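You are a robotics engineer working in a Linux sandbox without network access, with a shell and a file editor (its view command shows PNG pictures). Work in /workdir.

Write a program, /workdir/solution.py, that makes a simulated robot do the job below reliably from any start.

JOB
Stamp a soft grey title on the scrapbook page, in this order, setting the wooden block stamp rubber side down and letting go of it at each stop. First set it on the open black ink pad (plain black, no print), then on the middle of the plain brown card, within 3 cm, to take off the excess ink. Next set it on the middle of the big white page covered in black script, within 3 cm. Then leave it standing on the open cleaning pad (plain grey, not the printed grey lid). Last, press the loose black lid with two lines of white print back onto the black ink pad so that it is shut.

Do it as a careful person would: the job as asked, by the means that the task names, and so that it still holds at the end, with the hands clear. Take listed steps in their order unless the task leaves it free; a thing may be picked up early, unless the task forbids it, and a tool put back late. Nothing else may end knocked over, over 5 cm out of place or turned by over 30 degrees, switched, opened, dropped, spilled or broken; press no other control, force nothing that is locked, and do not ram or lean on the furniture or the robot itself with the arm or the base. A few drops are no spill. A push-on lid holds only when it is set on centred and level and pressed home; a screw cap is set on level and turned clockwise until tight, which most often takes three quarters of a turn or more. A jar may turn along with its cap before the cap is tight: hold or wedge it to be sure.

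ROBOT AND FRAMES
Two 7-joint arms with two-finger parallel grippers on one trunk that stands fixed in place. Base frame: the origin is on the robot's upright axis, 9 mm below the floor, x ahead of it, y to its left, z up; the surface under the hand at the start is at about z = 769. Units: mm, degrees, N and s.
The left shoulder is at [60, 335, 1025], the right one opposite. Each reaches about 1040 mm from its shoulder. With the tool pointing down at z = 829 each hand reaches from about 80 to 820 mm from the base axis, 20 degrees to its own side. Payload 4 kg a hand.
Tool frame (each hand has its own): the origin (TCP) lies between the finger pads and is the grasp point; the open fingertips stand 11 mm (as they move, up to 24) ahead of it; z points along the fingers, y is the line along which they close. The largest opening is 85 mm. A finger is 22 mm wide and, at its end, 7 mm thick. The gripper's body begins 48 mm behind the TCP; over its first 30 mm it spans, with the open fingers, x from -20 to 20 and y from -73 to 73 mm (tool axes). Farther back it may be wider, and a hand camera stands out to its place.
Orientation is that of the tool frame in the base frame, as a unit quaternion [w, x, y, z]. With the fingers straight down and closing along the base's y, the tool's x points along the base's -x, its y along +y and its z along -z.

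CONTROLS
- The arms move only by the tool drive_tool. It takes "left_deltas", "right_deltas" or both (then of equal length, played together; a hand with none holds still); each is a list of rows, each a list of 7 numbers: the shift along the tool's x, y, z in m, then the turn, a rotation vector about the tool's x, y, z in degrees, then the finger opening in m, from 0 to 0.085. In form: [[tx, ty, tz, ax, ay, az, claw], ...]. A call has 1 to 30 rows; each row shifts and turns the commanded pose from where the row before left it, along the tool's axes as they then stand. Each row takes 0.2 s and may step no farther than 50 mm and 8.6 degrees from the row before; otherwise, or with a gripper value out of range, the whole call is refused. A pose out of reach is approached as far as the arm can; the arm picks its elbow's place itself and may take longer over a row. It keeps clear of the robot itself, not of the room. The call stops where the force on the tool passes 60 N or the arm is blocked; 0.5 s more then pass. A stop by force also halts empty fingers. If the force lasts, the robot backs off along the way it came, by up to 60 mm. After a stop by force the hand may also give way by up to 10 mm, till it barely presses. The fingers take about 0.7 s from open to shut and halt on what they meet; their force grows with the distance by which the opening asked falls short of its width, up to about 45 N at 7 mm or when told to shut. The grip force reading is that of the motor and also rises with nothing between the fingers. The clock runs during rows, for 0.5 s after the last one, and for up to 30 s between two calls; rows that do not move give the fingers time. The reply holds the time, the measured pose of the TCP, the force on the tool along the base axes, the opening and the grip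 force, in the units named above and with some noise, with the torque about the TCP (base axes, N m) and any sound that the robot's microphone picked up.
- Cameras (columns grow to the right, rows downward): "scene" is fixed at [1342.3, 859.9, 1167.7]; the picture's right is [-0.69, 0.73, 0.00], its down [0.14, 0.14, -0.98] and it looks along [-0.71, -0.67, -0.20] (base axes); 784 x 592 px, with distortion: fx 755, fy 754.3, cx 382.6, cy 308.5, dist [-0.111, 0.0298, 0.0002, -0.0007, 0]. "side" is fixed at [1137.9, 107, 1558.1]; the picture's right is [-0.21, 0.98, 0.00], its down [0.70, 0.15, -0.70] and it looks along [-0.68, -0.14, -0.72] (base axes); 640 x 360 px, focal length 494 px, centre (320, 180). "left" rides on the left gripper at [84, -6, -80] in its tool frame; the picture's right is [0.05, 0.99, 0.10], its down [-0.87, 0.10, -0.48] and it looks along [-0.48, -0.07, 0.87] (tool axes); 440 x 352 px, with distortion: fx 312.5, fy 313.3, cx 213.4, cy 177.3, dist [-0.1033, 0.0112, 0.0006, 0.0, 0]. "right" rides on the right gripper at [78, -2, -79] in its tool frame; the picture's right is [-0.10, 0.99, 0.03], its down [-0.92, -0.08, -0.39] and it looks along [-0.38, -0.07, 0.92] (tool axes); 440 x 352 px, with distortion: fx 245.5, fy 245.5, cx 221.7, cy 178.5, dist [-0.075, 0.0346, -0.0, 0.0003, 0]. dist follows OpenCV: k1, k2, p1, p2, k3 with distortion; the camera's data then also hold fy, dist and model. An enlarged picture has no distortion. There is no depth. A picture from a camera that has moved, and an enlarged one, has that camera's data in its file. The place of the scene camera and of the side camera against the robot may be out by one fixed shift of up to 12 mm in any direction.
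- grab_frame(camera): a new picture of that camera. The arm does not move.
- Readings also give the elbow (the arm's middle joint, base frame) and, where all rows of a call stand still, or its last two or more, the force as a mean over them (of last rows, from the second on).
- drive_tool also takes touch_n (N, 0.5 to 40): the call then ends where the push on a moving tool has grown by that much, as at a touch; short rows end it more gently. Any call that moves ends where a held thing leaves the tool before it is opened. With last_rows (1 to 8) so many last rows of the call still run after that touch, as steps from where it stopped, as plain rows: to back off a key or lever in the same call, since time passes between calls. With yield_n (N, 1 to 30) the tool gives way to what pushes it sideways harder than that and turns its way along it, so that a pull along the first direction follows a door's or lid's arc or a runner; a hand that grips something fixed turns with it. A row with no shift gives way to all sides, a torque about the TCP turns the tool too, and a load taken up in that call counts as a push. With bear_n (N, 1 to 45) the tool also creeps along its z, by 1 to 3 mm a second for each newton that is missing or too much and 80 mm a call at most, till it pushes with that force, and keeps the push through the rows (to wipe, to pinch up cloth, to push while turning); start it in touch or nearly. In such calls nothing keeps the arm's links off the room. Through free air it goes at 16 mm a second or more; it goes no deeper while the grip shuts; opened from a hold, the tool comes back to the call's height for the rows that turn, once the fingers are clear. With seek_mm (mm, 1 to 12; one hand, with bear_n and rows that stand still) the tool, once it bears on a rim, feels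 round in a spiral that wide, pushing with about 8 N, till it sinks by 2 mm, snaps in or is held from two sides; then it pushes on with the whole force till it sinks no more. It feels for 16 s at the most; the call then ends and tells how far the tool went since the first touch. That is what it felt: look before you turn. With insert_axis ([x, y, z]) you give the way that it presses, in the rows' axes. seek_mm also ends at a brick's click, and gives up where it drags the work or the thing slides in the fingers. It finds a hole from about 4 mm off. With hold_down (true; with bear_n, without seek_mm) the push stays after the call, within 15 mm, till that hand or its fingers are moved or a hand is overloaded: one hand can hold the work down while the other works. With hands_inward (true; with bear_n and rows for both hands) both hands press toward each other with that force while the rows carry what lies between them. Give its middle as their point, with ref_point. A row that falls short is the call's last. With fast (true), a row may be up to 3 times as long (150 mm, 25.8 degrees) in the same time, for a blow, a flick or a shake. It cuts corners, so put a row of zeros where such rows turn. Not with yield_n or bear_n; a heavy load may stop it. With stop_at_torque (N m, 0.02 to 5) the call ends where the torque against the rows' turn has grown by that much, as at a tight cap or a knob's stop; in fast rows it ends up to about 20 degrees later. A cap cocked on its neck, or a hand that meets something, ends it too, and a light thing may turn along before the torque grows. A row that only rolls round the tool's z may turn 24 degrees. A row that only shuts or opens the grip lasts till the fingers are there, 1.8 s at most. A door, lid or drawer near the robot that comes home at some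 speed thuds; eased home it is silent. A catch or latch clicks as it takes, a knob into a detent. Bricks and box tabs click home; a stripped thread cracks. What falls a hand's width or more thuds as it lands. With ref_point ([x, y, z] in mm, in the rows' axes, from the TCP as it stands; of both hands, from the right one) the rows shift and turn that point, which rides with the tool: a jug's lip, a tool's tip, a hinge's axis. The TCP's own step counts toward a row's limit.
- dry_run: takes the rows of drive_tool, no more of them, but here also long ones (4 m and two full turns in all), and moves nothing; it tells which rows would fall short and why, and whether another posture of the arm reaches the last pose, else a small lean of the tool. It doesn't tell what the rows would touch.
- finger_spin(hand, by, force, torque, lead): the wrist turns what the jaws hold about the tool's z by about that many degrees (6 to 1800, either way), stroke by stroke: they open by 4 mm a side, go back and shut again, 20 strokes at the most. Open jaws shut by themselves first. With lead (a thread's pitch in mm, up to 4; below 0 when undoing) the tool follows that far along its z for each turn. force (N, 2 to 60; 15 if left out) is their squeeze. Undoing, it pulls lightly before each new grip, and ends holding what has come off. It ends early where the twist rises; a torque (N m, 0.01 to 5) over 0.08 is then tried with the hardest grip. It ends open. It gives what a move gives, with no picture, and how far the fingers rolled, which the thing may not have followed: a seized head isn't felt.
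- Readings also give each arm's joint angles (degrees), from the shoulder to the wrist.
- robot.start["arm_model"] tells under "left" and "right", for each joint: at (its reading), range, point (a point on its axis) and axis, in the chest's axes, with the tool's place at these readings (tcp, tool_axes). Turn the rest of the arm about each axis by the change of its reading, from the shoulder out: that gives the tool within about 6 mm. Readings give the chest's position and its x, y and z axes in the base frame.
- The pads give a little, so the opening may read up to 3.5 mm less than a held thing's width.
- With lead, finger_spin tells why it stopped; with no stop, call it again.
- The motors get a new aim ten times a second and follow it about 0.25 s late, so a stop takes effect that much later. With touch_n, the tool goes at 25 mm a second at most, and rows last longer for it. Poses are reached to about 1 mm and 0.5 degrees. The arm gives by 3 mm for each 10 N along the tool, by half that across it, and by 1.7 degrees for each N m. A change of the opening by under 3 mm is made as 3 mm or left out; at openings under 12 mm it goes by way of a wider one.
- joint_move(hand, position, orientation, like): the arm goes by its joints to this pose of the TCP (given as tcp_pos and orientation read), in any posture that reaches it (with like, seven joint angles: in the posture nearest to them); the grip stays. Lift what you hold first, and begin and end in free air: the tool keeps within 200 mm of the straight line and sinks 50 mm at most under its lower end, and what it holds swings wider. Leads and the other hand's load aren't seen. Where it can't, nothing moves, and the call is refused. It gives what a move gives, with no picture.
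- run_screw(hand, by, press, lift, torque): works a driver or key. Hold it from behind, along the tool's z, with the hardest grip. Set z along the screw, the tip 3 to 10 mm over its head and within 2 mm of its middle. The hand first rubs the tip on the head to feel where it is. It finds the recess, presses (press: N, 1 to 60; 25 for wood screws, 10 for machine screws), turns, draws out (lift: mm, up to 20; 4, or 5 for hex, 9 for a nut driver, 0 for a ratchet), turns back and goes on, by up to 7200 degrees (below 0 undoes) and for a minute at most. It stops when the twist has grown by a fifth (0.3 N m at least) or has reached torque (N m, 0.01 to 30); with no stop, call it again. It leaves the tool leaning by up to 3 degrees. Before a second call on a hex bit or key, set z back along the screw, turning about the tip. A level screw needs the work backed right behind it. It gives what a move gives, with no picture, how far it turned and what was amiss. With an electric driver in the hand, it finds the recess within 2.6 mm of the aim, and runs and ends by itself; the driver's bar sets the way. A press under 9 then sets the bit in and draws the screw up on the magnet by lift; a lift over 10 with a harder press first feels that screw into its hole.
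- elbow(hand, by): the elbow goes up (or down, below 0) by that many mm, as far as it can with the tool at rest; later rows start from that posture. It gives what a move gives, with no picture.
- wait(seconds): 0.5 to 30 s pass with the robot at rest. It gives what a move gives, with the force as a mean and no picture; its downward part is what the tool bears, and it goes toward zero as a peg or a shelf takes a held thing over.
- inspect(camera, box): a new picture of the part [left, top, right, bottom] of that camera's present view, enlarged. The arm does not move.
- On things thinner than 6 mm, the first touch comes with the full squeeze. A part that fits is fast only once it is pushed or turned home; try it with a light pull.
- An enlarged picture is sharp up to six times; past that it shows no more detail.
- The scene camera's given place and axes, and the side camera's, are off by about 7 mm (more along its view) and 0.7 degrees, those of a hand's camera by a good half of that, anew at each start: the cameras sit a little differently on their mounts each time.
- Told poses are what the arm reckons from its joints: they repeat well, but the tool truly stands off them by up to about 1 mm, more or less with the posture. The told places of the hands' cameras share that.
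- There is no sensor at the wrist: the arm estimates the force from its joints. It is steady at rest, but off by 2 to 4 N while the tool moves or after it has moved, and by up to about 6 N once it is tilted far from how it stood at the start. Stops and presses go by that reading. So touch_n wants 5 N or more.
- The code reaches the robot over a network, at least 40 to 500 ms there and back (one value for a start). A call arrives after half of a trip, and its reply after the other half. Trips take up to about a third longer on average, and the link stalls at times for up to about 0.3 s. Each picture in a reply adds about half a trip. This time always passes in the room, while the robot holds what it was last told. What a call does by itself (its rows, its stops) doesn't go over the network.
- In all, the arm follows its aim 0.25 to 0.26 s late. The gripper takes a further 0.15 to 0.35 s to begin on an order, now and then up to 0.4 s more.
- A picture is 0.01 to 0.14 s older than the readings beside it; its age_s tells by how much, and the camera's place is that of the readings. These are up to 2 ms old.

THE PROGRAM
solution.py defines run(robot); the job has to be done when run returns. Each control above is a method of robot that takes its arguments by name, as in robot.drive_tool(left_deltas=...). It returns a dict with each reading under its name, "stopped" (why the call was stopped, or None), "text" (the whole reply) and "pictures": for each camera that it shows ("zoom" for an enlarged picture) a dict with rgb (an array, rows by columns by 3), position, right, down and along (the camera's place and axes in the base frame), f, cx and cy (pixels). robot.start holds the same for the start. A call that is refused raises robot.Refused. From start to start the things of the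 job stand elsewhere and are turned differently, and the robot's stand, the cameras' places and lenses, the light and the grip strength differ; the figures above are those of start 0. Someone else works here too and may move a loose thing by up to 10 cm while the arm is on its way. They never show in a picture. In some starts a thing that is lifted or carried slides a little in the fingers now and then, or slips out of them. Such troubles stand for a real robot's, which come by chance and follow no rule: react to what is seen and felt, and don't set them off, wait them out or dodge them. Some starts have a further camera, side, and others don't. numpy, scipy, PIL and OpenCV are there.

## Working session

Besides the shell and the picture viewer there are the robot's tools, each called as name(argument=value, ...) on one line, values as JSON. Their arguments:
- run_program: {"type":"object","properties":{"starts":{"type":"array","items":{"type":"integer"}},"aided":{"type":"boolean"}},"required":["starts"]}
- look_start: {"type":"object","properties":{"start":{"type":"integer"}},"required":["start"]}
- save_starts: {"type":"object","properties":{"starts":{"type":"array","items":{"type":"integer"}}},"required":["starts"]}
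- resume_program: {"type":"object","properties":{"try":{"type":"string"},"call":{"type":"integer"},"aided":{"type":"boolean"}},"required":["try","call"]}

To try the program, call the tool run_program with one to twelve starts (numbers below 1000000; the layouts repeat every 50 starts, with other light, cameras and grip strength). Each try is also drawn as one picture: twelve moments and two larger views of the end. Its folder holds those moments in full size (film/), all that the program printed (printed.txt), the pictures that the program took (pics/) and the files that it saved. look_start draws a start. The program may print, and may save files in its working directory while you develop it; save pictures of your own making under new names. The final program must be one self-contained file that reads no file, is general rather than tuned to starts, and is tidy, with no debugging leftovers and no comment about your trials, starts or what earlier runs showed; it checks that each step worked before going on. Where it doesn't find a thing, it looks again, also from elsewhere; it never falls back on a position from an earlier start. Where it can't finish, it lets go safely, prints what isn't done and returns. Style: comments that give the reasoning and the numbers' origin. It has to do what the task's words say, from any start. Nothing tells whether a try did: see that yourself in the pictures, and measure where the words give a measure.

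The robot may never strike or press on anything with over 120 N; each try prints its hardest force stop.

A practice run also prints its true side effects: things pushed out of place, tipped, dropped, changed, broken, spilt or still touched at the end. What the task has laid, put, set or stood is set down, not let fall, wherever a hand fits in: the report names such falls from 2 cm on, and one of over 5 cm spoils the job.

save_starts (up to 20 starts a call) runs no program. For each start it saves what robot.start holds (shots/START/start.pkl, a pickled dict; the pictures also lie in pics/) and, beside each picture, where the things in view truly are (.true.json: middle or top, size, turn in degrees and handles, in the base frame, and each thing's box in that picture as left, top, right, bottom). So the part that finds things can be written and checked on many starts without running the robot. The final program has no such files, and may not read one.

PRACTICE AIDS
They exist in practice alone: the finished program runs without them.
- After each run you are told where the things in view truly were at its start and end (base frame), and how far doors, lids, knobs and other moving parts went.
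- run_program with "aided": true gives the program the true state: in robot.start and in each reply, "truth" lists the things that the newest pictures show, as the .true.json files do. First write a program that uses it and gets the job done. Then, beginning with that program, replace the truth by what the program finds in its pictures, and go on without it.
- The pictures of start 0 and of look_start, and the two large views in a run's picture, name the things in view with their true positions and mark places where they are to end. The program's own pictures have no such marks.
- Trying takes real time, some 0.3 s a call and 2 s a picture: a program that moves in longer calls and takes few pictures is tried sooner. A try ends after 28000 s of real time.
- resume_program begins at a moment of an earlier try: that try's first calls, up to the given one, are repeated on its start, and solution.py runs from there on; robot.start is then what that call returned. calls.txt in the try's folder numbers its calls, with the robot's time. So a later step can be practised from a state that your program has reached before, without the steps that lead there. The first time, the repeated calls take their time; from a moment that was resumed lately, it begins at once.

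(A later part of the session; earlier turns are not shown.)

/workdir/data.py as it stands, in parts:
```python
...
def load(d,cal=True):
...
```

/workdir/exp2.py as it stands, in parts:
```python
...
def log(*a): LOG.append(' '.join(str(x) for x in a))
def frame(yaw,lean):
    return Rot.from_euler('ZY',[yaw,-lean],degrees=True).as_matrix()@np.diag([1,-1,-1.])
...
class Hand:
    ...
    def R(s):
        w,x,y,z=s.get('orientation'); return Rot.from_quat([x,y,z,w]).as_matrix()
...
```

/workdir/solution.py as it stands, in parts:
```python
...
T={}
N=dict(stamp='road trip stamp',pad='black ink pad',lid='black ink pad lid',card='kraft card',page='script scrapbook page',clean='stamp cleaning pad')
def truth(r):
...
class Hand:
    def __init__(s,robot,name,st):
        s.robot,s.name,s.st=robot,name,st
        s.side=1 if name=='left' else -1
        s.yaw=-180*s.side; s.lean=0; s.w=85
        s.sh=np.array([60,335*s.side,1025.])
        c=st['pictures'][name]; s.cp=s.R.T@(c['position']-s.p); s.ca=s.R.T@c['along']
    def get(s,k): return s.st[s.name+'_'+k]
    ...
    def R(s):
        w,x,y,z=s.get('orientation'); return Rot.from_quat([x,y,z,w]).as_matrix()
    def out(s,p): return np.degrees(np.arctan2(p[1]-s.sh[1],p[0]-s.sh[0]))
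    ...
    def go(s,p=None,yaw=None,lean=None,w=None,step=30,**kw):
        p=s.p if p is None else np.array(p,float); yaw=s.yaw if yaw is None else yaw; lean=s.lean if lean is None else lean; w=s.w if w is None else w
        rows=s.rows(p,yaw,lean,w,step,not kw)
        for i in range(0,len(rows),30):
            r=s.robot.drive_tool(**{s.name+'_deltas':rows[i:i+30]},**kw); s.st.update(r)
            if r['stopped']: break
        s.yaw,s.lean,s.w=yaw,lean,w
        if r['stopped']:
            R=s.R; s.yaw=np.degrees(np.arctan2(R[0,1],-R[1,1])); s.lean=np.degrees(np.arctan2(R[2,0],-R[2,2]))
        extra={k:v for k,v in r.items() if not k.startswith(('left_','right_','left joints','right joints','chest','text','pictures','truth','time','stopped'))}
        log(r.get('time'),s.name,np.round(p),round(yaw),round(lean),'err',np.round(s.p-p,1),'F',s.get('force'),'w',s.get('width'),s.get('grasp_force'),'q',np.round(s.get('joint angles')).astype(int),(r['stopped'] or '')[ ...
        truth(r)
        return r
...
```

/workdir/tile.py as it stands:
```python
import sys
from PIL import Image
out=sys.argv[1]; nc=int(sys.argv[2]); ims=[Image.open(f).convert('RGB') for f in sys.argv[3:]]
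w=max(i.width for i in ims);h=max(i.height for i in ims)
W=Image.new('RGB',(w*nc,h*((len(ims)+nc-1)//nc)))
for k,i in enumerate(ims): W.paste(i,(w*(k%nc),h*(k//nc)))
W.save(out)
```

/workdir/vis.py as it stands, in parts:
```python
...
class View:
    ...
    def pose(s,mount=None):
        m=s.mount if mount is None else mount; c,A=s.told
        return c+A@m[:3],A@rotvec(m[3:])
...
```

View /workdir/o.png

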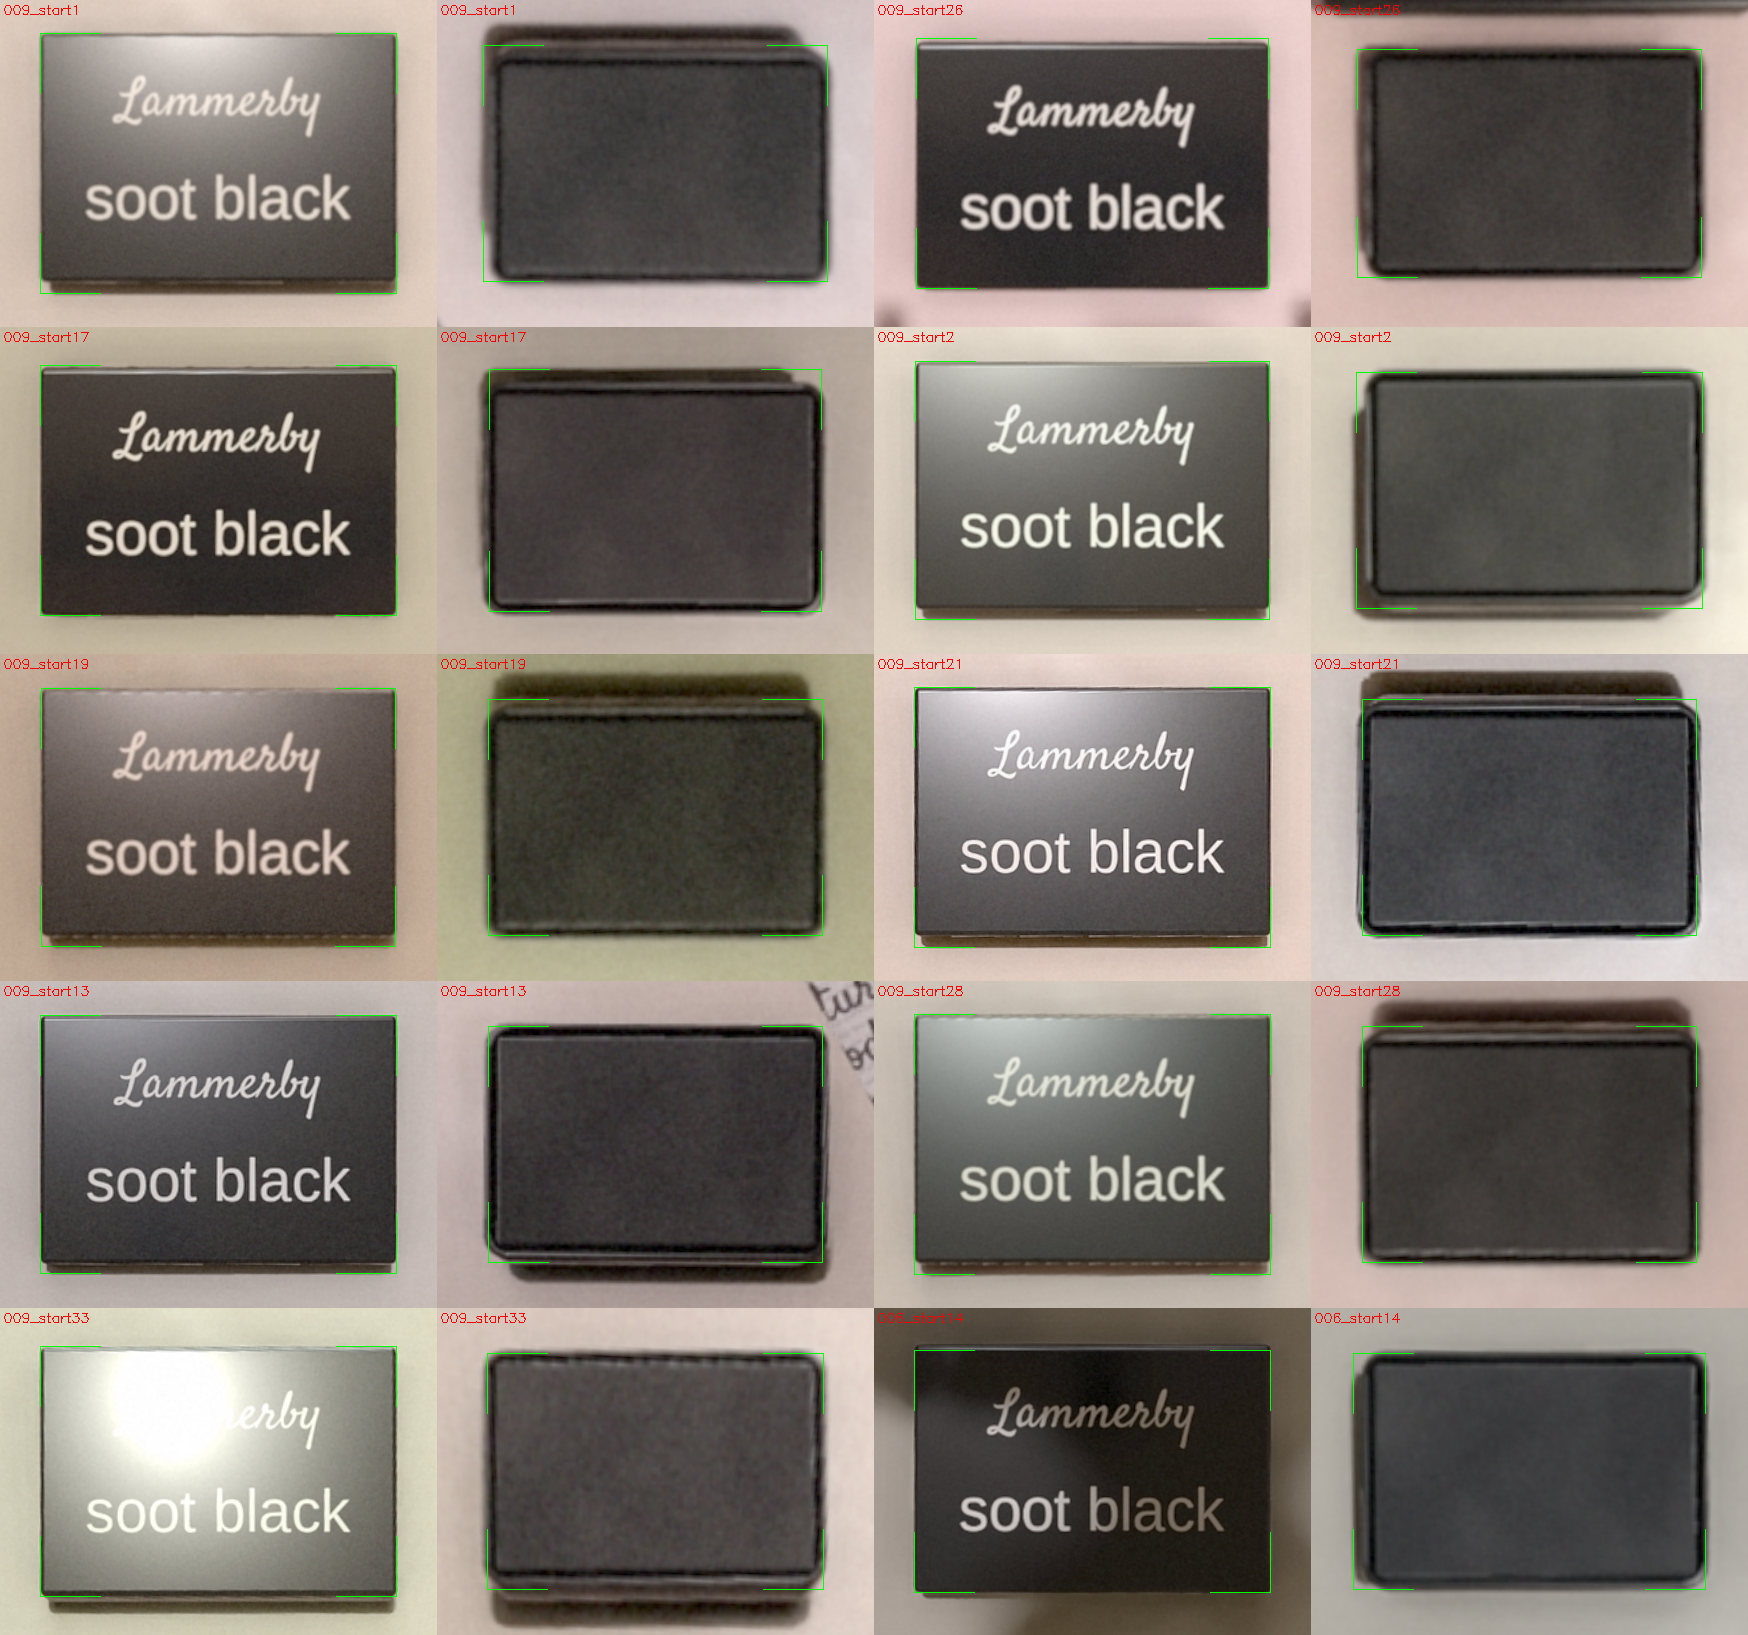

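```bash
cd /workdir
cat > t_q.py <<'E'
import re,glob,numpy as np
from exp2 import frame
rows=[]
for f in sorted(glob.glob('runs/009*/log.txt'))+['runs/006_start14/log.txt']:
    Q=[]
    for l in open(f):
        m=re.match(r'\S+ (left|right) \[(.*?)\] (\S+) (\S+) err.* q \[(.*?)\]',l)
        if m:
            p=np.array(m[2].split(),float); q=np.array(m[5].split(),float); sd=1 if m[1]=='left' else -1; R=frame(float(m[3]),float(m[4]))
            w=p-309.5*R[:,2]-[60,335*sd,1025]; d=np.linalg.norm(w); B=np.arccos(np.clip((314**2+d*d-420**2)/(628*d),-1,1)); u=w/d; n=np.array([0,0,1])-u*u[2]; n/=np.linalg.norm(n)
            fa=u*np.cos(B)-n*np.sin(B); bend=np.degrees(np.arccos(fa@R[:,2])); Q.append([*q,bend,d])
    Q=np.array(Q); rows.append(Q); print(f[9:-8],'min',Q.min(0).round().astype(int),'max',Q.max(0).round().astype(int))
Q=np.vstack(rows); print(np.percentile(abs(Q[:,5])-Q[:,7],[0,5,25,50,75,95,100]))
E
python3 t_q.py; python3 -c "
import pickle
s=pickle.load(open('shots/0/start.pkl','rb')); m=s['arm_model']; print(m['right'])"; grep -v MOVED runs/009_start10/log.txt | grep right | sed -E 's/err.* q / /' | head -24
```

```text
start1 min [ -76   -1  -60   40  -23  -29 -104   10  331] max [ 71  72  65 130  56  70  67  72 693]
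start10 min [ -67    0  -49   43  -45  -97 -175   16  315] max [ 68  91 116 133 173  68  80  70 686]
start13 min [ -87   -1  -76   41  -40  -24 -102   11  323] max [ 67  72  63 131  75  77  61  74 694]
start17 min [-76   0 -60  39 -13 -43 -98   6 261] max [ 73  72  52 143  70  70  46  67 691]
start19 min [ -69    0  -54   39  -35  -26 -104    8  312] max [ 59  75  51 133  77  73  60  72 697]
start2 min [-69  -1 -63  40 -24 -35 -68  11 319] max [ 73  71  67 132  48  79  59  75 689]
start21 min [-90   0 -81  42 -18 -26 -98  11 316] max [ 69  71  57 132  54  79  63  77 689]
start26 min [ -89    0  -78   44  -63  -75 -152    9  334] max [ 92  85 116 130 135  80 116  76 689]
start28 min [-64   0 -52  39 -19 -29 -94   4 334] max [ 64  74  44 129  69  72  61  70 696]
start33 min [-70   0 -57  36 -33 -25 -97   5 315] max [ 61  75  42 132  73  71  62  70 701]
start14 min [-44   0 -48  30 -50 -38 -62   5 270] max [ 68  74  55 141  33  74  73  72 714]
[-23.793551    -1.4670593    0.98832026   4.52079966   7.06545661
  10.33324953  46.12226614]
{'at': [-32.74, 37.15, -72.93, 91.64, 36.13, 78.32, 135.42], 'range': [[-175.0, 175.0], [-126.0, 126.0], [-175.0, 175.0], [2.0, 145.0], [-175.0, 175.0], [-117.0, 117.0], [-175.0, 175.0]], 'point': [[60.0, -330.0, -128.4], [57.1, -334.5, 0.0], [160.5, -408.6, 167.7], [264.3, -473.1, 339.0], [406.9, -325.8, 301.0], [480.8, -252.9, 279.8], [481.0, -252.6, 112.4]], 'axis': [[0.0, 0.0, 1.0], [0.5408, 0.8412, 0.0], [-0.508, 0.3266, -0.797], [-0.4821, 0.659, 0.5773], [-0.6989, -0.6866, 0.2001], [-0.7009, 0.7133, -0.0004], [-0.002, -0.0014, 1.0]], 'slides': [False, False, False, False, False, False, False], 'tcp': [481.3, -252.4, -29.7], 'tool_axes': [[-1.0, 0.0014, -0.0019], [0.0014, 1.0, 0.0014], [0.002, 0.0014, -1.0]]}
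17.4 right [ 420. -430. 1020.] 0 15  [-66   4 -48 111  -2  52  20]  
69.7 right [ 500. -470. 1060.] 0 25  [-67  10 -49 102   0  48  19]  
74.4 right [ 760. -470. 1060.] 0 32  [-32  40 -36  62  22  53   0]  
79.5 right [ 760. -150. 1060.] 0 32  [  7  39 -24  59  33  56 -34]  
84.1 right [ 500. -150. 1060.] 0 25  [  5  10 -29 100  24  52 -45]  
88.4 right [ 598. -285.  963.] 7 25  [-17  24 -29 102  21  33 -15]  
93.6 right [ 596. -272.  853.] -53 15  [ 13  38  -2  92  21  46 -81]  
99.2 right [ 562. -286.  863.] 7 40  [ 39  35  49 133  53 -34 -57]  
104.4 right [ 607. -279.  843.] 7 10  [  34   45   48   95  134  -50 -141]  
109.7 right [ 614. -278.  853.] 67 15  [ 15  43  30  88 139 -57 -82]  
113.1 right [ 597. -279.  893.] 67 15  [ 16  38  31  89 140 -60 -83]  
116.6 right [ 420. -430. 1020.] 0 15  [  39    0   60  114  173  -52 -155]  
PLAN card 3.045907268005821 right (30.0, 0.0, 19, 44)
155.7 right [602. -11. 858.] 30 19  [  53   46   40   86  136  -43 -147]  
159.8 right [606.   2. 839.] 30 19  [  53   48   38   86  135  -41 -148]  
162.3 right [606.   2. 804.] 30 19  [  52   51   36   86  132  -37 -146]  
163.9 right [607.   2. 804.] 30 19  [  52   51   36   86  132  -37 -146]  
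166.4 right [607.   2. 807.] 30 19  [  52   51   36   87  132  -37 -145]  
167.8 right [606.   2. 825.] 30 19  [  53   50   38   86  134  -40 -147]  
173.7 right [ 535. -490.  825.] 0 19  [  -1   36   32  113  120  -31 -103]  
176.9 right [ 565. -481.  825.] 0 19  [   2   38   34  109  122  -33 -109]  
178.8 right [ 565. -481.  801.] 0 19  [   0   41   31  110  117  -30 -104]  
180.9 right [ 565. -481.  796.] 0 19  [   0   41   30  110  116  -29 -103]  
182.5 right [ 564. -481.  795.] 0 19  [   0   41   30  110  116  -29 -103]  
```

```bash
cd /workdir && python3 tile.py o.png 2 shots/3/pics/000_scene.png shots/14/pics/000_scene.png; grep -h -B3 -A6 "left the tool" runs/009_start28/log.txt | cut -c1-190 | head -24; tail -12 runs/009_start1/log.txt | cut -c1-220
```

```text
      MOVED road trip stamp [728.0, 58.0, 779.0] -13.0 -> [729.0, 58.0, 782.0] -13.0 0
159.1 right [721.  60. 819.] -13 28 err [-0.8  0.1  0.9] F [0.6, -0.7, 0.2] w 24.0 29.9 q [ 31  66 -23  47  52  60 -75]  
      MOVED road trip stamp [729.0, 58.0, 782.0] -13.0 -> [728.0, 58.0, 801.0] -13.0 0
162.1 right [ 595. -430.  820.] -15 28 err [ 8.100e+01  3.131e+02 -2.000e-01] F [0.5, 0.3, 1.6] w 15.9 0.1 q [ 16  49 -19  86  59  38 -85] stopped in row 11 (right hand): the held thing left
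      MOVED road trip stamp [728.0, 58.0, 801.0] -13.0 -> [712.0, -41.0, 767.0] -36.0 0
165.3 right [ 676. -117.  820.] -13 28 err [0.1 0.1 0. ] F [0.6, 0.3, 1.6] w 45.9 0.1 q [ 16  49 -20  86  59  38 -85]  
166.9 right [ 676. -117.  860.] -13 28 err [ 0.  -0.2  0.6] F [1.1, 0.1, 1.1] w 45.9 0.0 q [ 15  46 -22  85  55  42 -80]  
LOST
168.5 right [679. -22. 850.] -13 28 err [ 0.   0.5 -1.4] F [0.6, 0.1, 0.6] w 85.3 0.1 q [ 25  53 -22  72  54  51 -82]  
PLAN card 0.571983593204317 right (-36.0, -30.0, 19, 24)
      MOVED black ink pad lid [730.0, -29.0, 782.0] -121.0 -> [731.0, -28.0, 778.0] -121.0 0
215.9 right [730. -29. 838.] -31 34 err [0.1 0.6 0.2] F [1.3, 1.5, -1.4] w 85.3 0.0 q [ 32  62 -12  54  50  61 -92]  
216.9 right [685. -10. 851.] -31 34 err [ 0.7 -0.8 -0.2] F [1.0, 0.9, 0.2] w 85.3 0.1 q [ 36  58 -11  61  49  61 -97]  
221.2 right [734. -26. 843.] 25 12 err [-0.7  1.4 -1. ] F [0.0, 1.0, -0.5] w 0.0 22.3 q [ 13  67 -40  42  40  69 -15]  
222.2 right [734. -26. 816.] 25 12 err [ 0.2 -0.6  1. ] F [0.8, 0.7, -1.1] w 0.0 22.8 q [ 12  68 -40  44  41  66 -16]  
226.1 right [734. -26. 800.] 25 12 err [ 0.8 -0.1  7.8] F [0.6, 0.9, 0.2] w 0.0 19.1 q [ 13  69 -39  44  41  64 -16] stopped in row 17 (right hand): the force on the tool changed by as much as 
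227.5 right [734. -26. 804.] 25 12 err [0.3 0.  3.8] F [-0.5, 1.0, 3.7] w 0.0 19.3 q [ 12  69 -39  44  40  64 -16]  
228.9 right [735. -26. 804.] 25 12 err [0.  0.  3.8] F [-1.1, 1.0, 8.1] w 0.0 19.0 q [ 12  69 -39  44  40  64 -16]  
230.3 right [735. -26. 803.] 25 12 err [0.1 0.1 3.7] F [-2.7, -0.2, 11.7] w 0.0 18.8 q [ 13  69 -39  44  41  64 -16]  
231.7 right [735. -26. 803.] 25 12 err [0.4 0.2 3.1] F [-4.2, -0.7, 16.2] w 0.0 19.2 q [ 13  69 -39  44  41  64 -16]  {'heard': 'snap'}
233.4 right [735. -26. 866.] 25 12 err [ -0.9  -0.8 -13.7] F [-0.8, 0.3, -1.0] w 0.0 22.0 q [ 13  66 -40  40  38  70 -13]  
END {'name': 'black ink pad lid', 'centre': [732.0, -27.0, 777.0], 'size': [79.0, 55.0, 8.0], 'yaw': -121.0, 'tilt': 0, 'foot_top_z': [773.0, 781.0]} {'name': 'black ink pad', 'centre': [732.0, -27.0, 772.0], 'size': [76
```

View /workdir/o.png

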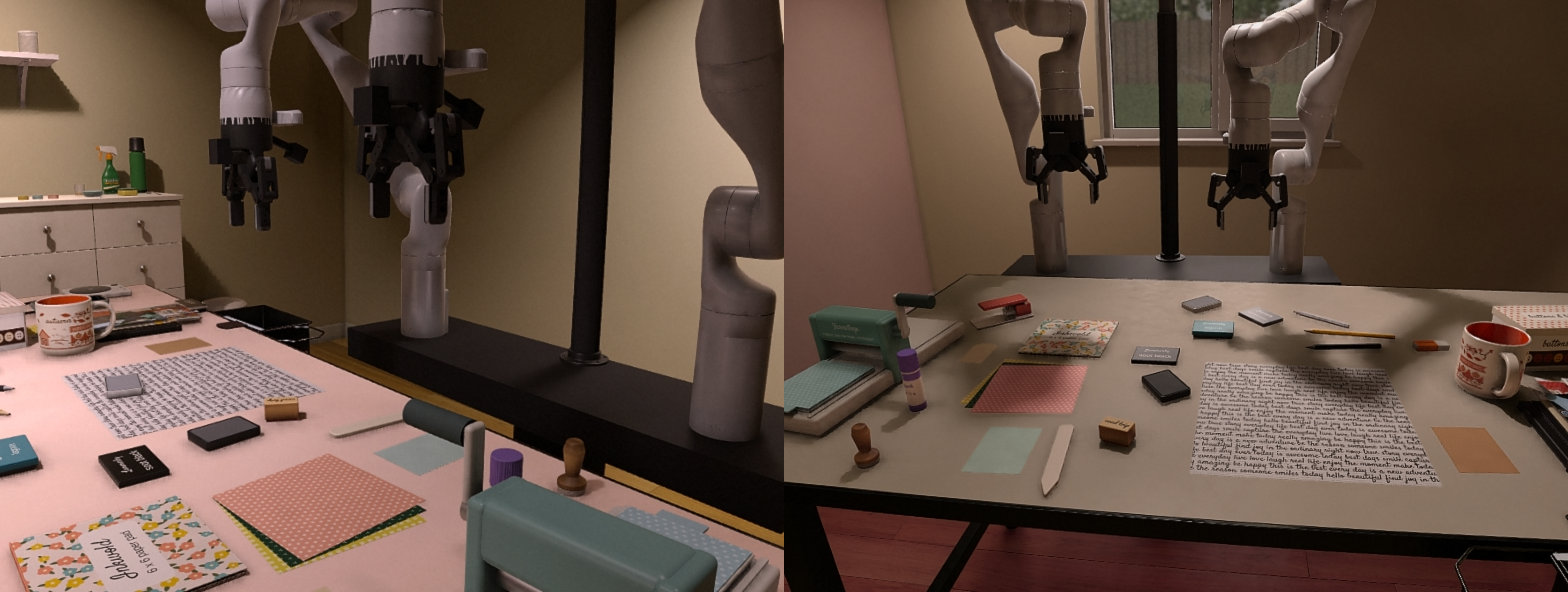

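```bash
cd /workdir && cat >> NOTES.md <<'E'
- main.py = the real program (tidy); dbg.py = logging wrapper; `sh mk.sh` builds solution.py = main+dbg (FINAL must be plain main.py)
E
cat > main.py <<'E'
"""Ink a block stamp, blot it, stamp the page, leave it on the cleaning pad, shut the ink pad.

Both hand cameras survey the table and are calibrated on the script page, which also gives
the table's height. Things are told apart by size, colour and print. Each is looked at again
just before it is taken or something is set on it, and each step is checked by camera.
Units are mm, degrees and N, in the base frame unless said otherwise.
"""
from collections import Counter, namedtuple
from dataclasses import dataclass
from itertools import product

import cv2
import numpy as np
from scipy.ndimage import gaussian_filter1d
from scipy.optimize import least_squares
from scipy.signal import find_peaks
from scipy.spatial.transform import Rotation

UP = np.array([0.0, 0.0, 1.0])
TABLE_ABOUT = 769   # from the robot's description; good to 1 cm, so only a first guess
OPEN = 85           # the largest opening
TOUCH = 6           # N; the force estimate is off by up to 4 N while the arm moves
CLOSE = 130         # TCP height for close looks: the fingertips pass over a mug of 10 cm
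WIDE = 230          # TCP height for searching: over everything, and shows 15 cm all round
SURVEY = 290        # TCP height at which four pictures cover one arm's half of the table
TRIES = 8           # for each step; a slip or a moved thing uses up one


class Retry(Exception):
    """This try of a step failed; look again and start the step over."""


class GiveUp(Exception):
    """The job can't be finished."""


# ---------------------------------------------------------------- geometry

def wrap(angle, period=360):
    return (angle + period / 2) % period - period / 2


def rotation(vector):
    return Rotation.from_rotvec(vector, degrees=True).as_matrix()


def rotation_vector(matrix):
    return Rotation.from_matrix(matrix).as_rotvec(degrees=True)


def turn(yaw):
    return rotation(UP * yaw)


def heading(vector):
    return np.degrees(np.arctan2(vector[1], vector[0]))


def tilt(axes):
    return np.degrees(np.arccos(min(1, axes[2, 2])))


def apart(a, b):
    """Level distance."""
    return np.linalg.norm((a - b)[..., :2], axis=-1)


def tool_axes(yaw, lean):
    """Fingers down, their tips leaning toward the heading `yaw`, the camera on that side."""
    return turn(yaw) @ rotation([0, -lean, 0]) @ np.diag([1.0, -1.0, -1.0])


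def tool_yaw(axes):
    return wrap(heading(axes[:, 1]) + 90)


def fingertip(width):
    """How far the tips stand ahead of the TCP: 57 mm links swing them from 11 to 24 mm."""
    return np.sqrt(57.15 ** 2 - (width / 2 - 5) ** 2) - 32.6


def grid(centre, axes, size, step):
    """Points `step` apart over a rectangle, with its middle in the middle of the array."""
    u, v = np.meshgrid(*(np.arange(-n, n + 1) * step
                         for n in (int(round(side / step / 2)) for side in size[:2])))
    return centre + u[..., None] * axes[:, 0] + v[..., None] * axes[:, 1]


def corners(top, axes, size, margin=0):
    """The corners of a box that is given by the middle of its top face."""
    x, y = size[0] / 2 + margin, size[1] / 2 + margin
    return top + np.array(list(product((-x, x), (-y, y), (0, -size[2])))) @ axes.T


@dataclass(eq=False)
class Thing:
    """What a thing looks like, and where it was last seen."""
    name: str
    size: tuple              # length, width, height; some percent off does no harm
    tone: tuple = None       # lightness, warmth and tint against white (see TONE)
    spread: tuple = None     # how far light and camera may shift each of these
    least: float = 0         # lowest score of `spot` that counts as seeing it
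    lines: int = 0           # lines of print on top
    ink: float = 0           # least log contrast of a line; below 0 for dark print
    top: np.ndarray = None   # middle of its top face
    axes: np.ndarray = None  # x along its length, z out of its top face
    face: object = None      # its print as learned here, by which it is followed

    @property
    def yaw(self):
        return heading(self.axes[:, 0])


# ---------------------------------------------------------------- pictures

# Log RGB to lightness (green), warmth (red over blue) and tint (purple over green).
TONE = np.array([[0, 1, 0], [1, 0, -1], [1, -2, 1]], np.float32)


class View:
    """A picture of a hand's camera, with the fingers masked out."""

    def __init__(self, hand, picture):
        self.hand, self.picture = hand, picture
        self.rgb = np.asarray(picture["rgb"], np.float32) + 8  # 8 keeps grain out of the logs
        self.grey = np.log(self.rgb.mean(2))
        self.free = np.ones(self.grey.shape, np.float32)
        inner, tip = hand.width / 2, fingertip(hand.width)
        finger = [(14, inner, tip + 3), (14, inner + 11, tip + 3),
                  (14, inner, -30), (14, inner + 22, -30)]
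        knuckle = [(20, inner, tip - 38), (20, inner + 28, tip - 38), (20, 0, -50), (20, 75, -50)]
        for part, side in product((finger, knuckle), (-1, 1)):
            points = [(x * face, y * side, z) for x, y, z in part for face in (-1, 1)]
            self.hide(hand.tcp + np.array(points) @ hand.axes.T)

    def camera(self, mount=None):
        """Place and axes of the camera: the told ones, corrected for how it sits."""
        mount = self.hand.mount if mount is None else mount
        told = np.array([self.picture[key] for key in ("right", "down", "along")]).T
        return self.picture["position"] + told @ mount[:3], told @ rotation(mount[3:])

    def rays(self, points):
        place, axes = self.camera()
        return (points - place) @ axes

    def pixel_size(self, point):
        return max(self.rays(point)[2], 1) / self.picture["f"]

    def project(self, points):
        pic, rays = self.picture, self.rays(points)
        x, y = (rays[..., i] / np.maximum(rays[..., 2], 1) for i in (0, 1))
        k1, k2, p1, p2, k3 = pic.get("dist", np.zeros(5))
        r = np.minimum(x * x + y * y, 2)  # past the corners the lens model would fold back
        radial = 1 + r * (k1 + r * (k2 + r * k3))
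        u = x * radial + 2 * p1 * x * y + p2 * (r + 2 * x * x)
        v = y * radial + 2 * p2 * x * y + p1 * (r + 2 * y * y)
        # cx and cy count from the picture's corner, OpenCV from the first pixel's middle.
        return np.stack([pic["cx"] + pic["f"] * u,
                         pic["cy"] + pic.get("fy", pic["f"]) * v], -1) - 0.5

    def hide(self, points):
        pixels = np.clip(self.project(points), -5000, 5000).astype(np.int32)
        cv2.fillConvexPoly(self.free, cv2.convexHull(pixels), 0)

    def sample(self, image, points):
        """The image's values at a grid of points in space, and which of them are in sight."""
        pixels = self.project(points).astype(np.float32)
        return (cv2.remap(image, pixels, None, cv2.INTER_LINEAR, borderMode=cv2.BORDER_REPLICATE),
                cv2.remap(self.free, pixels, None, cv2.INTER_LINEAR) > 0.99)

    def field(self):
        """Middle and radius of the part of the table that is in the picture."""
        (place, axes), pic, (rows, columns) = self.camera(), self.picture, self.grey.shape
        rays = np.array([((u - pic["cx"]) / pic["f"], (v - pic["cy"]) / pic["f"], 1)
                         for u in (0, columns) for v in (0, rows)]) @ axes.T
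        ends = place + rays * (self.hand.table - place[2]) / np.minimum(rays[:, 2:], -0.6)
        middle = np.r_[ends.mean(0)[:2], self.hand.table]
        return middle, min(apart(ends, middle).max(), 500)

    def colours(self):
        """Log RGB against the light table and paper, which takes out exposure and colour cast."""
        pixels = cv2.blur(self.rgb, (3, 3))[self.free > 0]
        whiteness = pixels.min(1)
        low, high = np.percentile(whiteness, [80, 95])  # the top 5 % may be glare
        return np.log(self.rgb / np.median(pixels[(whiteness >= low) & (whiteness <= high)], 0))


def blur(image, sigma):
    return cv2.GaussianBlur(image, (0, 0), max(sigma, 0.3))


def turned(image, yaw):
    """A square map as seen in axes that are turned by `yaw` about its middle."""
    n = len(image)
    return cv2.warpAffine(image, cv2.getRotationMatrix2D((n // 2, n // 2), yaw, 1), (n, n))


def best_match(image, patch):
    """Correlation of a patch at its best place, and that place from the image's middle."""
    scores = cv2.matchTemplate(image, patch, cv2.TM_CCOEFF_NORMED)
    _, score, _, (x, y) = cv2.minMaxLoc(scores)
    rows, columns = scores.shape
    if not (0 < x < columns - 1 and 0 < y < rows - 1):
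        return 0, np.zeros(3)
    dx, dy = ((a - c) / (2 * (a - 2 * b + c) - 1e-9)  # top of the parabola through three values
              for a, b, c in (scores[y, x - 1:x + 2], scores[y - 1:y + 2, x]))
    return score, np.array([x + dx - columns // 2, y + dy - rows // 2, 0])


def window(image, row, column, half):
    return image[row - half:row + half + 1, column - half:column + half + 1]


class TableMap:
    """Several views laid onto the table: where there is script, and where clutter."""
    STEP = 2.5

    def __init__(self, views):
        self.middle = np.mean([view.field()[0] for view in views], 0)
        points = grid(self.middle, np.eye(3), (1600, 1600), self.STEP)
        script, self.clutter, count = np.zeros((3, *points.shape[:2]), np.float32)
        for view in views:
            pixel = view.pixel_size(view.field()[0])
            box = (int(18 / pixel) | 1,) * 2  # a little more than a line of script
            tone = blur(view.colours(), 1.2 / pixel) @ TONE.T
            paper = cv2.morphologyEx(tone[..., 0], cv2.MORPH_CLOSE, np.ones(box))
            pale = (paper > -0.9) & (cv2.blur(np.hypot(tone[..., 1], tone[..., 2]), box) < 0.2)
            inked = cv2.blur(np.float32(paper - tone[..., 0] > 0.1), box) > 0.3
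            found, seen = view.sample(np.float32(np.dstack([pale & inked, ~pale])), points)
            script += found[..., 0] * seen
            self.clutter = np.maximum(self.clutter, found[..., 1] * seen)
            count += seen
        self.script = np.where(count > 0, script / np.maximum(count, 1), np.float32(0.4))
        self.clutter = cv2.blur(self.clutter, (int(90 / self.STEP),) * 2)  # a wrist's width

    def clutter_at(self, points):
        n = len(self.clutter)
        index = np.clip((points - self.middle) / self.STEP + n // 2, 0, n - 1).astype(int)
        return self.clutter[index[..., 1], index[..., 0]]

    def find(self, page):
        """Put the page on the square with the most script in it and the least around it."""
        n, side = len(self.script), int(page.size[0] / self.STEP) | 1
        around, best = side + 16, (0,)
        for yaw in range(-45, 45, 3):
            image = turned(self.script, yaw)
            inner, outer = (cv2.boxFilter(image, -1, (k, k), normalize=False)
                            for k in (side, around))
            _, score, _, (x, y) = cv2.minMaxLoc(
                inner / side ** 2 - 0.5 * (outer - inner) / (around ** 2 - side ** 2))
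            best = max(best, (score, yaw, x - n // 2, y - n // 2))
        if best[0] < page.least:
            return False
        page.axes = turn(best[1])
        page.top = self.middle + page.axes @ [*best[2:], 0] * self.STEP
        return True


def fit_mount(hand, views, middle):
    """Find how the camera sits and how high the table is: only with both right does the
    script land on the same place of the table in all views. True if it then does."""
    step, half = 0.8, 22  # patches of 36 mm hold parts of two or three lines
    for reach in (25, 5, 4):  # at first 20 mm, for 1 cm of height and the mount's error
        points = grid(np.r_[middle[:2], hand.table], np.eye(3), (400, 400), step)
        flat = [view.sample(view.grey, points) for view in views]
        (first, first_seen), *others = [(blur(g, 1) - blur(g, 6), seen) for g, seen in flat]
        pairs = []
        for view, (image, seen) in zip(views[1:], others):
            matches = []
            for at in product(range(50, len(points) - 50, 25), repeat=2):
                patch = window(first, *at, half)
                if window(seen & first_seen, *at, half).all() and np.median(abs(patch)) > 0.03:
                    score, shift = best_match(window(image, *at, half + reach), patch)
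                    if score > 0.7:
                        matches.append((points[at], points[at] + shift * step))
            if len(matches) >= 10:
                here, there = np.swapaxes(matches, 0, 1)
                pairs.append((view, views[0].rays(here), view.rays(there)))
        if len(pairs) < 5:
            return False

        def land(view, rays, x):
            place, axes = view.camera(x[:6])
            rays = rays @ axes.T
            return (place + rays * (x[6] - place[2]) / rays[:, 2:])[:, :2].ravel()

        def gaps(x):  # the last two terms hold the mount near its stated 4 mm and 0.4 degrees
            return np.concatenate([land(views[0], a, x) - land(view, b, x) for view, a, b in pairs]
                                  + [x[:3] / 8, x[3:6] / 0.8])

        fit = least_squares(gaps, np.r_[hand.mount, hand.table], f_scale=0.5,
                            loss="soft_l1" if reach > 5 else "cauchy")
        hand.mount, hand.table = fit.x[:6], fit.x[6]
    return np.median(abs(fit.fun)) < 0.6 and abs(hand.table - TABLE_ABOUT) < 35


def spot(view, things):
    """For each thing, the places in the view that look like it: (score, top, axes), best first.

    The score is the strength of a rectangle's four edges times how well its inside has the
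    thing's colour. A hidden part counts as a weak edge and as a middling colour.
    """
    step = 2.0
    middle, radius = view.field()
    camera = view.camera()[0]
    points = grid(middle, np.eye(3), (2 * radius, 2 * radius), step)
    image, seen = view.sample(blur(view.colours(), 0.4 * step / view.pixel_size(middle)), points)
    n, likeness, scale = len(image), {}, {}
    for thing in things:
        scale[thing] = 1 / (1 - thing.size[2] / (camera - middle)[2])  # a raised top looks larger
        off = np.square((image @ TONE.T - thing.tone) / thing.spread)
        like = np.where(seen, np.exp(-0.5 * np.square(off).sum(2)), 0.4)
        if thing.top is not None:  # where it is known to lie, the arm's shadow may change its colour
            local = (camera + (points - camera) / scale[thing] - thing.top) @ thing.axes
            like = np.maximum(like, 0.8 * (2 * abs(local) < thing.size)[..., :2].all(2))
        likeness[thing] = np.float32(like)
    seen = cv2.erode(np.uint8(seen), np.ones((3, 3)))
    across, along = np.array([-0.5, -0.5, 0, 0.5, 0.5]), np.ones(7) / 7
    found = {thing: [] for thing in things}
    for yaw in range(0, 90, 5):
        colours, visible, edges = turned(image, yaw), turned(seen, yaw) > 0, []
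        for kernels in ((across, along), (along, across)):
            change = np.sqrt(cv2.transform(cv2.sepFilter2D(colours, -1, *kernels) ** 2,
                                           np.ones((1, 3))))
            edges.append(np.where(visible, change / (change + 0.4), np.float32(0.1)))
        for thing, quarter in product(things, (0, 1)):
            a, b = (int(round(thing.size[i] * scale[thing] / step / 2))
                    for i in (quarter, 1 - quarter))
            ex, ey = cv2.blur(edges[0], (1, 2 * b - 3)), cv2.blur(edges[1], (2 * a - 3, 1))
            sides = np.roll(ex, a, 1) * np.roll(ex, -a, 1) * np.roll(ey, b, 0) * np.roll(ey, -b, 0)
            scores = (np.sqrt(np.sqrt(abs(sides)))
                      * cv2.blur(turned(likeness[thing], yaw), (2 * a - 1, 2 * b - 1)))
            for _ in range(3):
                _, score, _, (x, y) = cv2.minMaxLoc(scores)
                cv2.circle(scores, (x, y), min(a, b), 0, -1)
                place = middle + turn(yaw) @ [x - n // 2, y - n // 2, 0] * step
                found[thing].append((score, camera + (place - camera) / scale[thing],
                                     turn(yaw + 90 * quarter)))
    return {thing: distinct(found[thing], thing) for thing in things}


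def distinct(places, thing):
    """The best of each cluster of places; half the needed score is still worth a better look."""
    kept = []
    for place in sorted(places, key=lambda place: -place[0]):
        if place[0] > thing.least / 2 and all(apart(place[1], other[1]) > 35 for other in kept):
            kept.append(place)
    return kept


def print_fits(view, thing, top, axes):
    """Whether the face has as many lines of print as the thing; that tells pads from lids."""
    dark = thing.ink < 0  # the stamp's word fills its top; on the others, keep off the rim
    size = np.subtract(thing.size[:2], (8, 1) if dark else (16, 11))
    grey, seen = view.sample(view.grey, grid(top, axes, size, 0.5))
    grey = blur(-grey if dark else grey, 1.2)
    strokes = cv2.morphologyEx(grey, cv2.MORPH_TOPHAT, np.ones((27, 1))) * seen  # under 14 mm tall
    by_row = gaussian_filter1d(np.percentile(strokes, 80, axis=1), 3)
    return len(find_peaks(by_row, prominence=abs(thing.ink), distance=20)[0]) == thing.lines


def outline(view, top, axes, size, sign, reach=4.0):
    """Fit a rectangle of about the given size to the edges near it; gives its top and axes.

    sign is 1 where it gets lighter outward, -1 darker, 0 for any change of colour. Opposite
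    edges are sought as a pair, or a shadow beside one would pass for it. With sign 1 the walls
    are as dark as the top, so where the camera sees a wall, the edge is at its foot.
    """
    step, camera = 0.1, view.camera()[0]
    image = blur(np.log(view.rgb + 12), 0.8)
    play, n = int(0.02 * size[0] / step), int(reach / step)  # sizes may be 4 % off
    for turns in (np.arange(-4, 4.1, 1), np.arange(-0.6, 0.61, 0.15)):
        fits = []
        for trial in (axes @ turn(angle) for angle in turns):
            sides = []
            for k in range(4):
                side = trial @ turn(90 * k)
                middle = top + side[:, 0] * size[k % 2] / 2
                if sign > 0 and (camera - middle) @ side[:, 0] > 0:
                    middle = middle - side[:, 2] * size[2]
                strip = (2 * (n + play) * step, 0.8 * size[1 - k % 2])  # the corners are round
                values, seen = view.sample(image, grid(middle, side, strip, step))
                change = ((np.gradient(values, axis=1) * seen[..., None]).sum(0)
                          / np.maximum(seen.sum(0), len(seen) / 3)[:, None])
                sides.append(sign * change.sum(1) if sign else np.linalg.norm(change, axis=1))
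            for grown in range(2 * play + 1):
                part = slice(grown, grown + 2 * n + 1)
                pairs = [sides[k][part] + sides[k + 2][part][::-1] for k in (0, 1)]
                shift = np.r_[np.argmax(pairs, 1) - n, 0] * step
                fits.append((np.max(pairs, 1).sum(), top + trial @ shift, trial))
        _, top, axes = max(fits, key=lambda fit: fit[0])
    return top, axes


def relief(view, top, axes, size, step):
    """The strokes on a face, at even contrast whatever the light and shade on it."""
    grey, seen = view.sample(blur(view.grey, 0.5 * step / view.pixel_size(top)),
                             grid(top, axes, size, step))
    strokes = blur(grey, 1.2) - blur(grey, 4)
    return strokes / np.sqrt(blur(strokes ** 2, 6) + 0.04 ** 2) * seen  # grain stays under 0.04


class Face:
    """The print on a thing's top, learned from one view to find the thing in others."""
    COARSE, FINE = 0.8, 0.25

    def __init__(self, view, top, axes, size):
        self.size = np.array(size, float)
        self.coarse = relief(view, top, axes, size, self.COARSE)
        self.fine = relief(view, top, axes, size, self.FINE)

    def search(self, view, top, axes, reach, turns):
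        """The best (correlation, top, axes) within the plane of the given pose."""
        span = 2 * reach + np.linalg.norm(self.size)
        image, fits = relief(view, top, axes, (span, span), self.COARSE), []
        for angle in turns:
            score, shift = best_match(turned(image, angle), self.coarse)
            trial = axes @ turn(angle)
            fits.append((score, top + trial @ shift * self.COARSE, trial))
        return max(fits, key=lambda fit: fit[0])

    def refine(self, view, top, axes):
        """From a pose within 3 mm, (correlation, top, axes) with the height and the tilt."""
        step, half = self.FINE, 16  # patches of 8 mm, about one letter
        local = grid(np.zeros(3), np.eye(3), self.size, step)
        rows, columns = self.fine.shape
        inked = [at for at in product(range(half, rows - half, 8), range(half, columns - half, 8))
                 if window(self.fine, *at, half).std() > 0.55]
        for reach in (12, 6, 3, 3):
            image = relief(view, top, axes, self.size + 2 * reach * step, step)
            marks, places = [], []
            for i, j in inked:
                score, shift = best_match(window(image, i + reach, j + reach, half + reach),
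                                          window(self.fine, i, j, half))
                if score > 0.6:
                    marks.append(local[i, j])
                    places.append(top + axes @ (local[i, j] + shift * step))
            if len(marks) < 10:
                return 0, top, axes
            seen = view.rays(np.array(places))

            def gaps(x):
                rays = view.rays(top + x[:3] + np.array(marks) @ (rotation(x[3:]) @ axes).T)
                return np.r_[(rays * seen[:, 2:] / rays[:, 2:] - seen)[:, :2].ravel(), 0.003 * x]

            x = least_squares(gaps, np.zeros(6), loss="soft_l1", f_scale=0.1).x
            top, axes = top + x[:3], rotation(x[3:]) @ axes
        image = relief(view, top, axes, self.size, step)
        return cv2.matchTemplate(image, self.fine, cv2.TM_CCOEFF_NORMED)[0, 0], top, axes


# ---------------------------------------------------------------- one arm

class Hand:
    # The arm's links as its model gives them: shoulder to elbow, to wrist, to TCP.
    UPPER, FORE, TOOL = 420.0, 314.0, 309.5

    def __init__(self, robot, name, readings):
        self.robot, self.name, self.readings = robot, name, readings
        self.side = 1 if name == "left" else -1
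        self.shoulder = np.array([60, 335 * self.side, 1025.0])
        self.opening = OPEN
        self.mount, self.table = np.zeros(6), TABLE_ABOUT
        self.holds = None    # the width of what is held
        self.heard = ""
        self.posture = None  # the joint angles at its resting place
        picture = readings["pictures"][name]
        self.eye = self.axes.T @ (picture["position"] - self.tcp)
        self.gaze = self.axes.T @ picture["along"]

    def read(self, key):
        return np.array(self.readings[f"{self.name}_{key}"], float)

    @property
    def tcp(self):
        return self.read("tcp_pos")

    @property
    def axes(self):
        return Rotation.from_quat(np.roll(self.read("orientation"), -1)).as_matrix()

    @property
    def width(self):
        return float(self.read("width"))

    def strain(self, tcp, yaw, lean):
        """How awkward a pose is: about 0 if easy, inf if out of reach. Takes arrays of angles."""
        y, t = np.broadcast_arrays(np.radians(yaw), np.radians(lean))
        along = np.stack([np.sin(t) * np.cos(y), np.sin(t) * np.sin(y), -np.cos(t)], -1)
        wrist = tcp - self.TOOL * along - self.shoulder
        reach = np.linalg.norm(wrist, axis=-1)
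        twist = abs(yaw - heading(tcp - self.shoulder))
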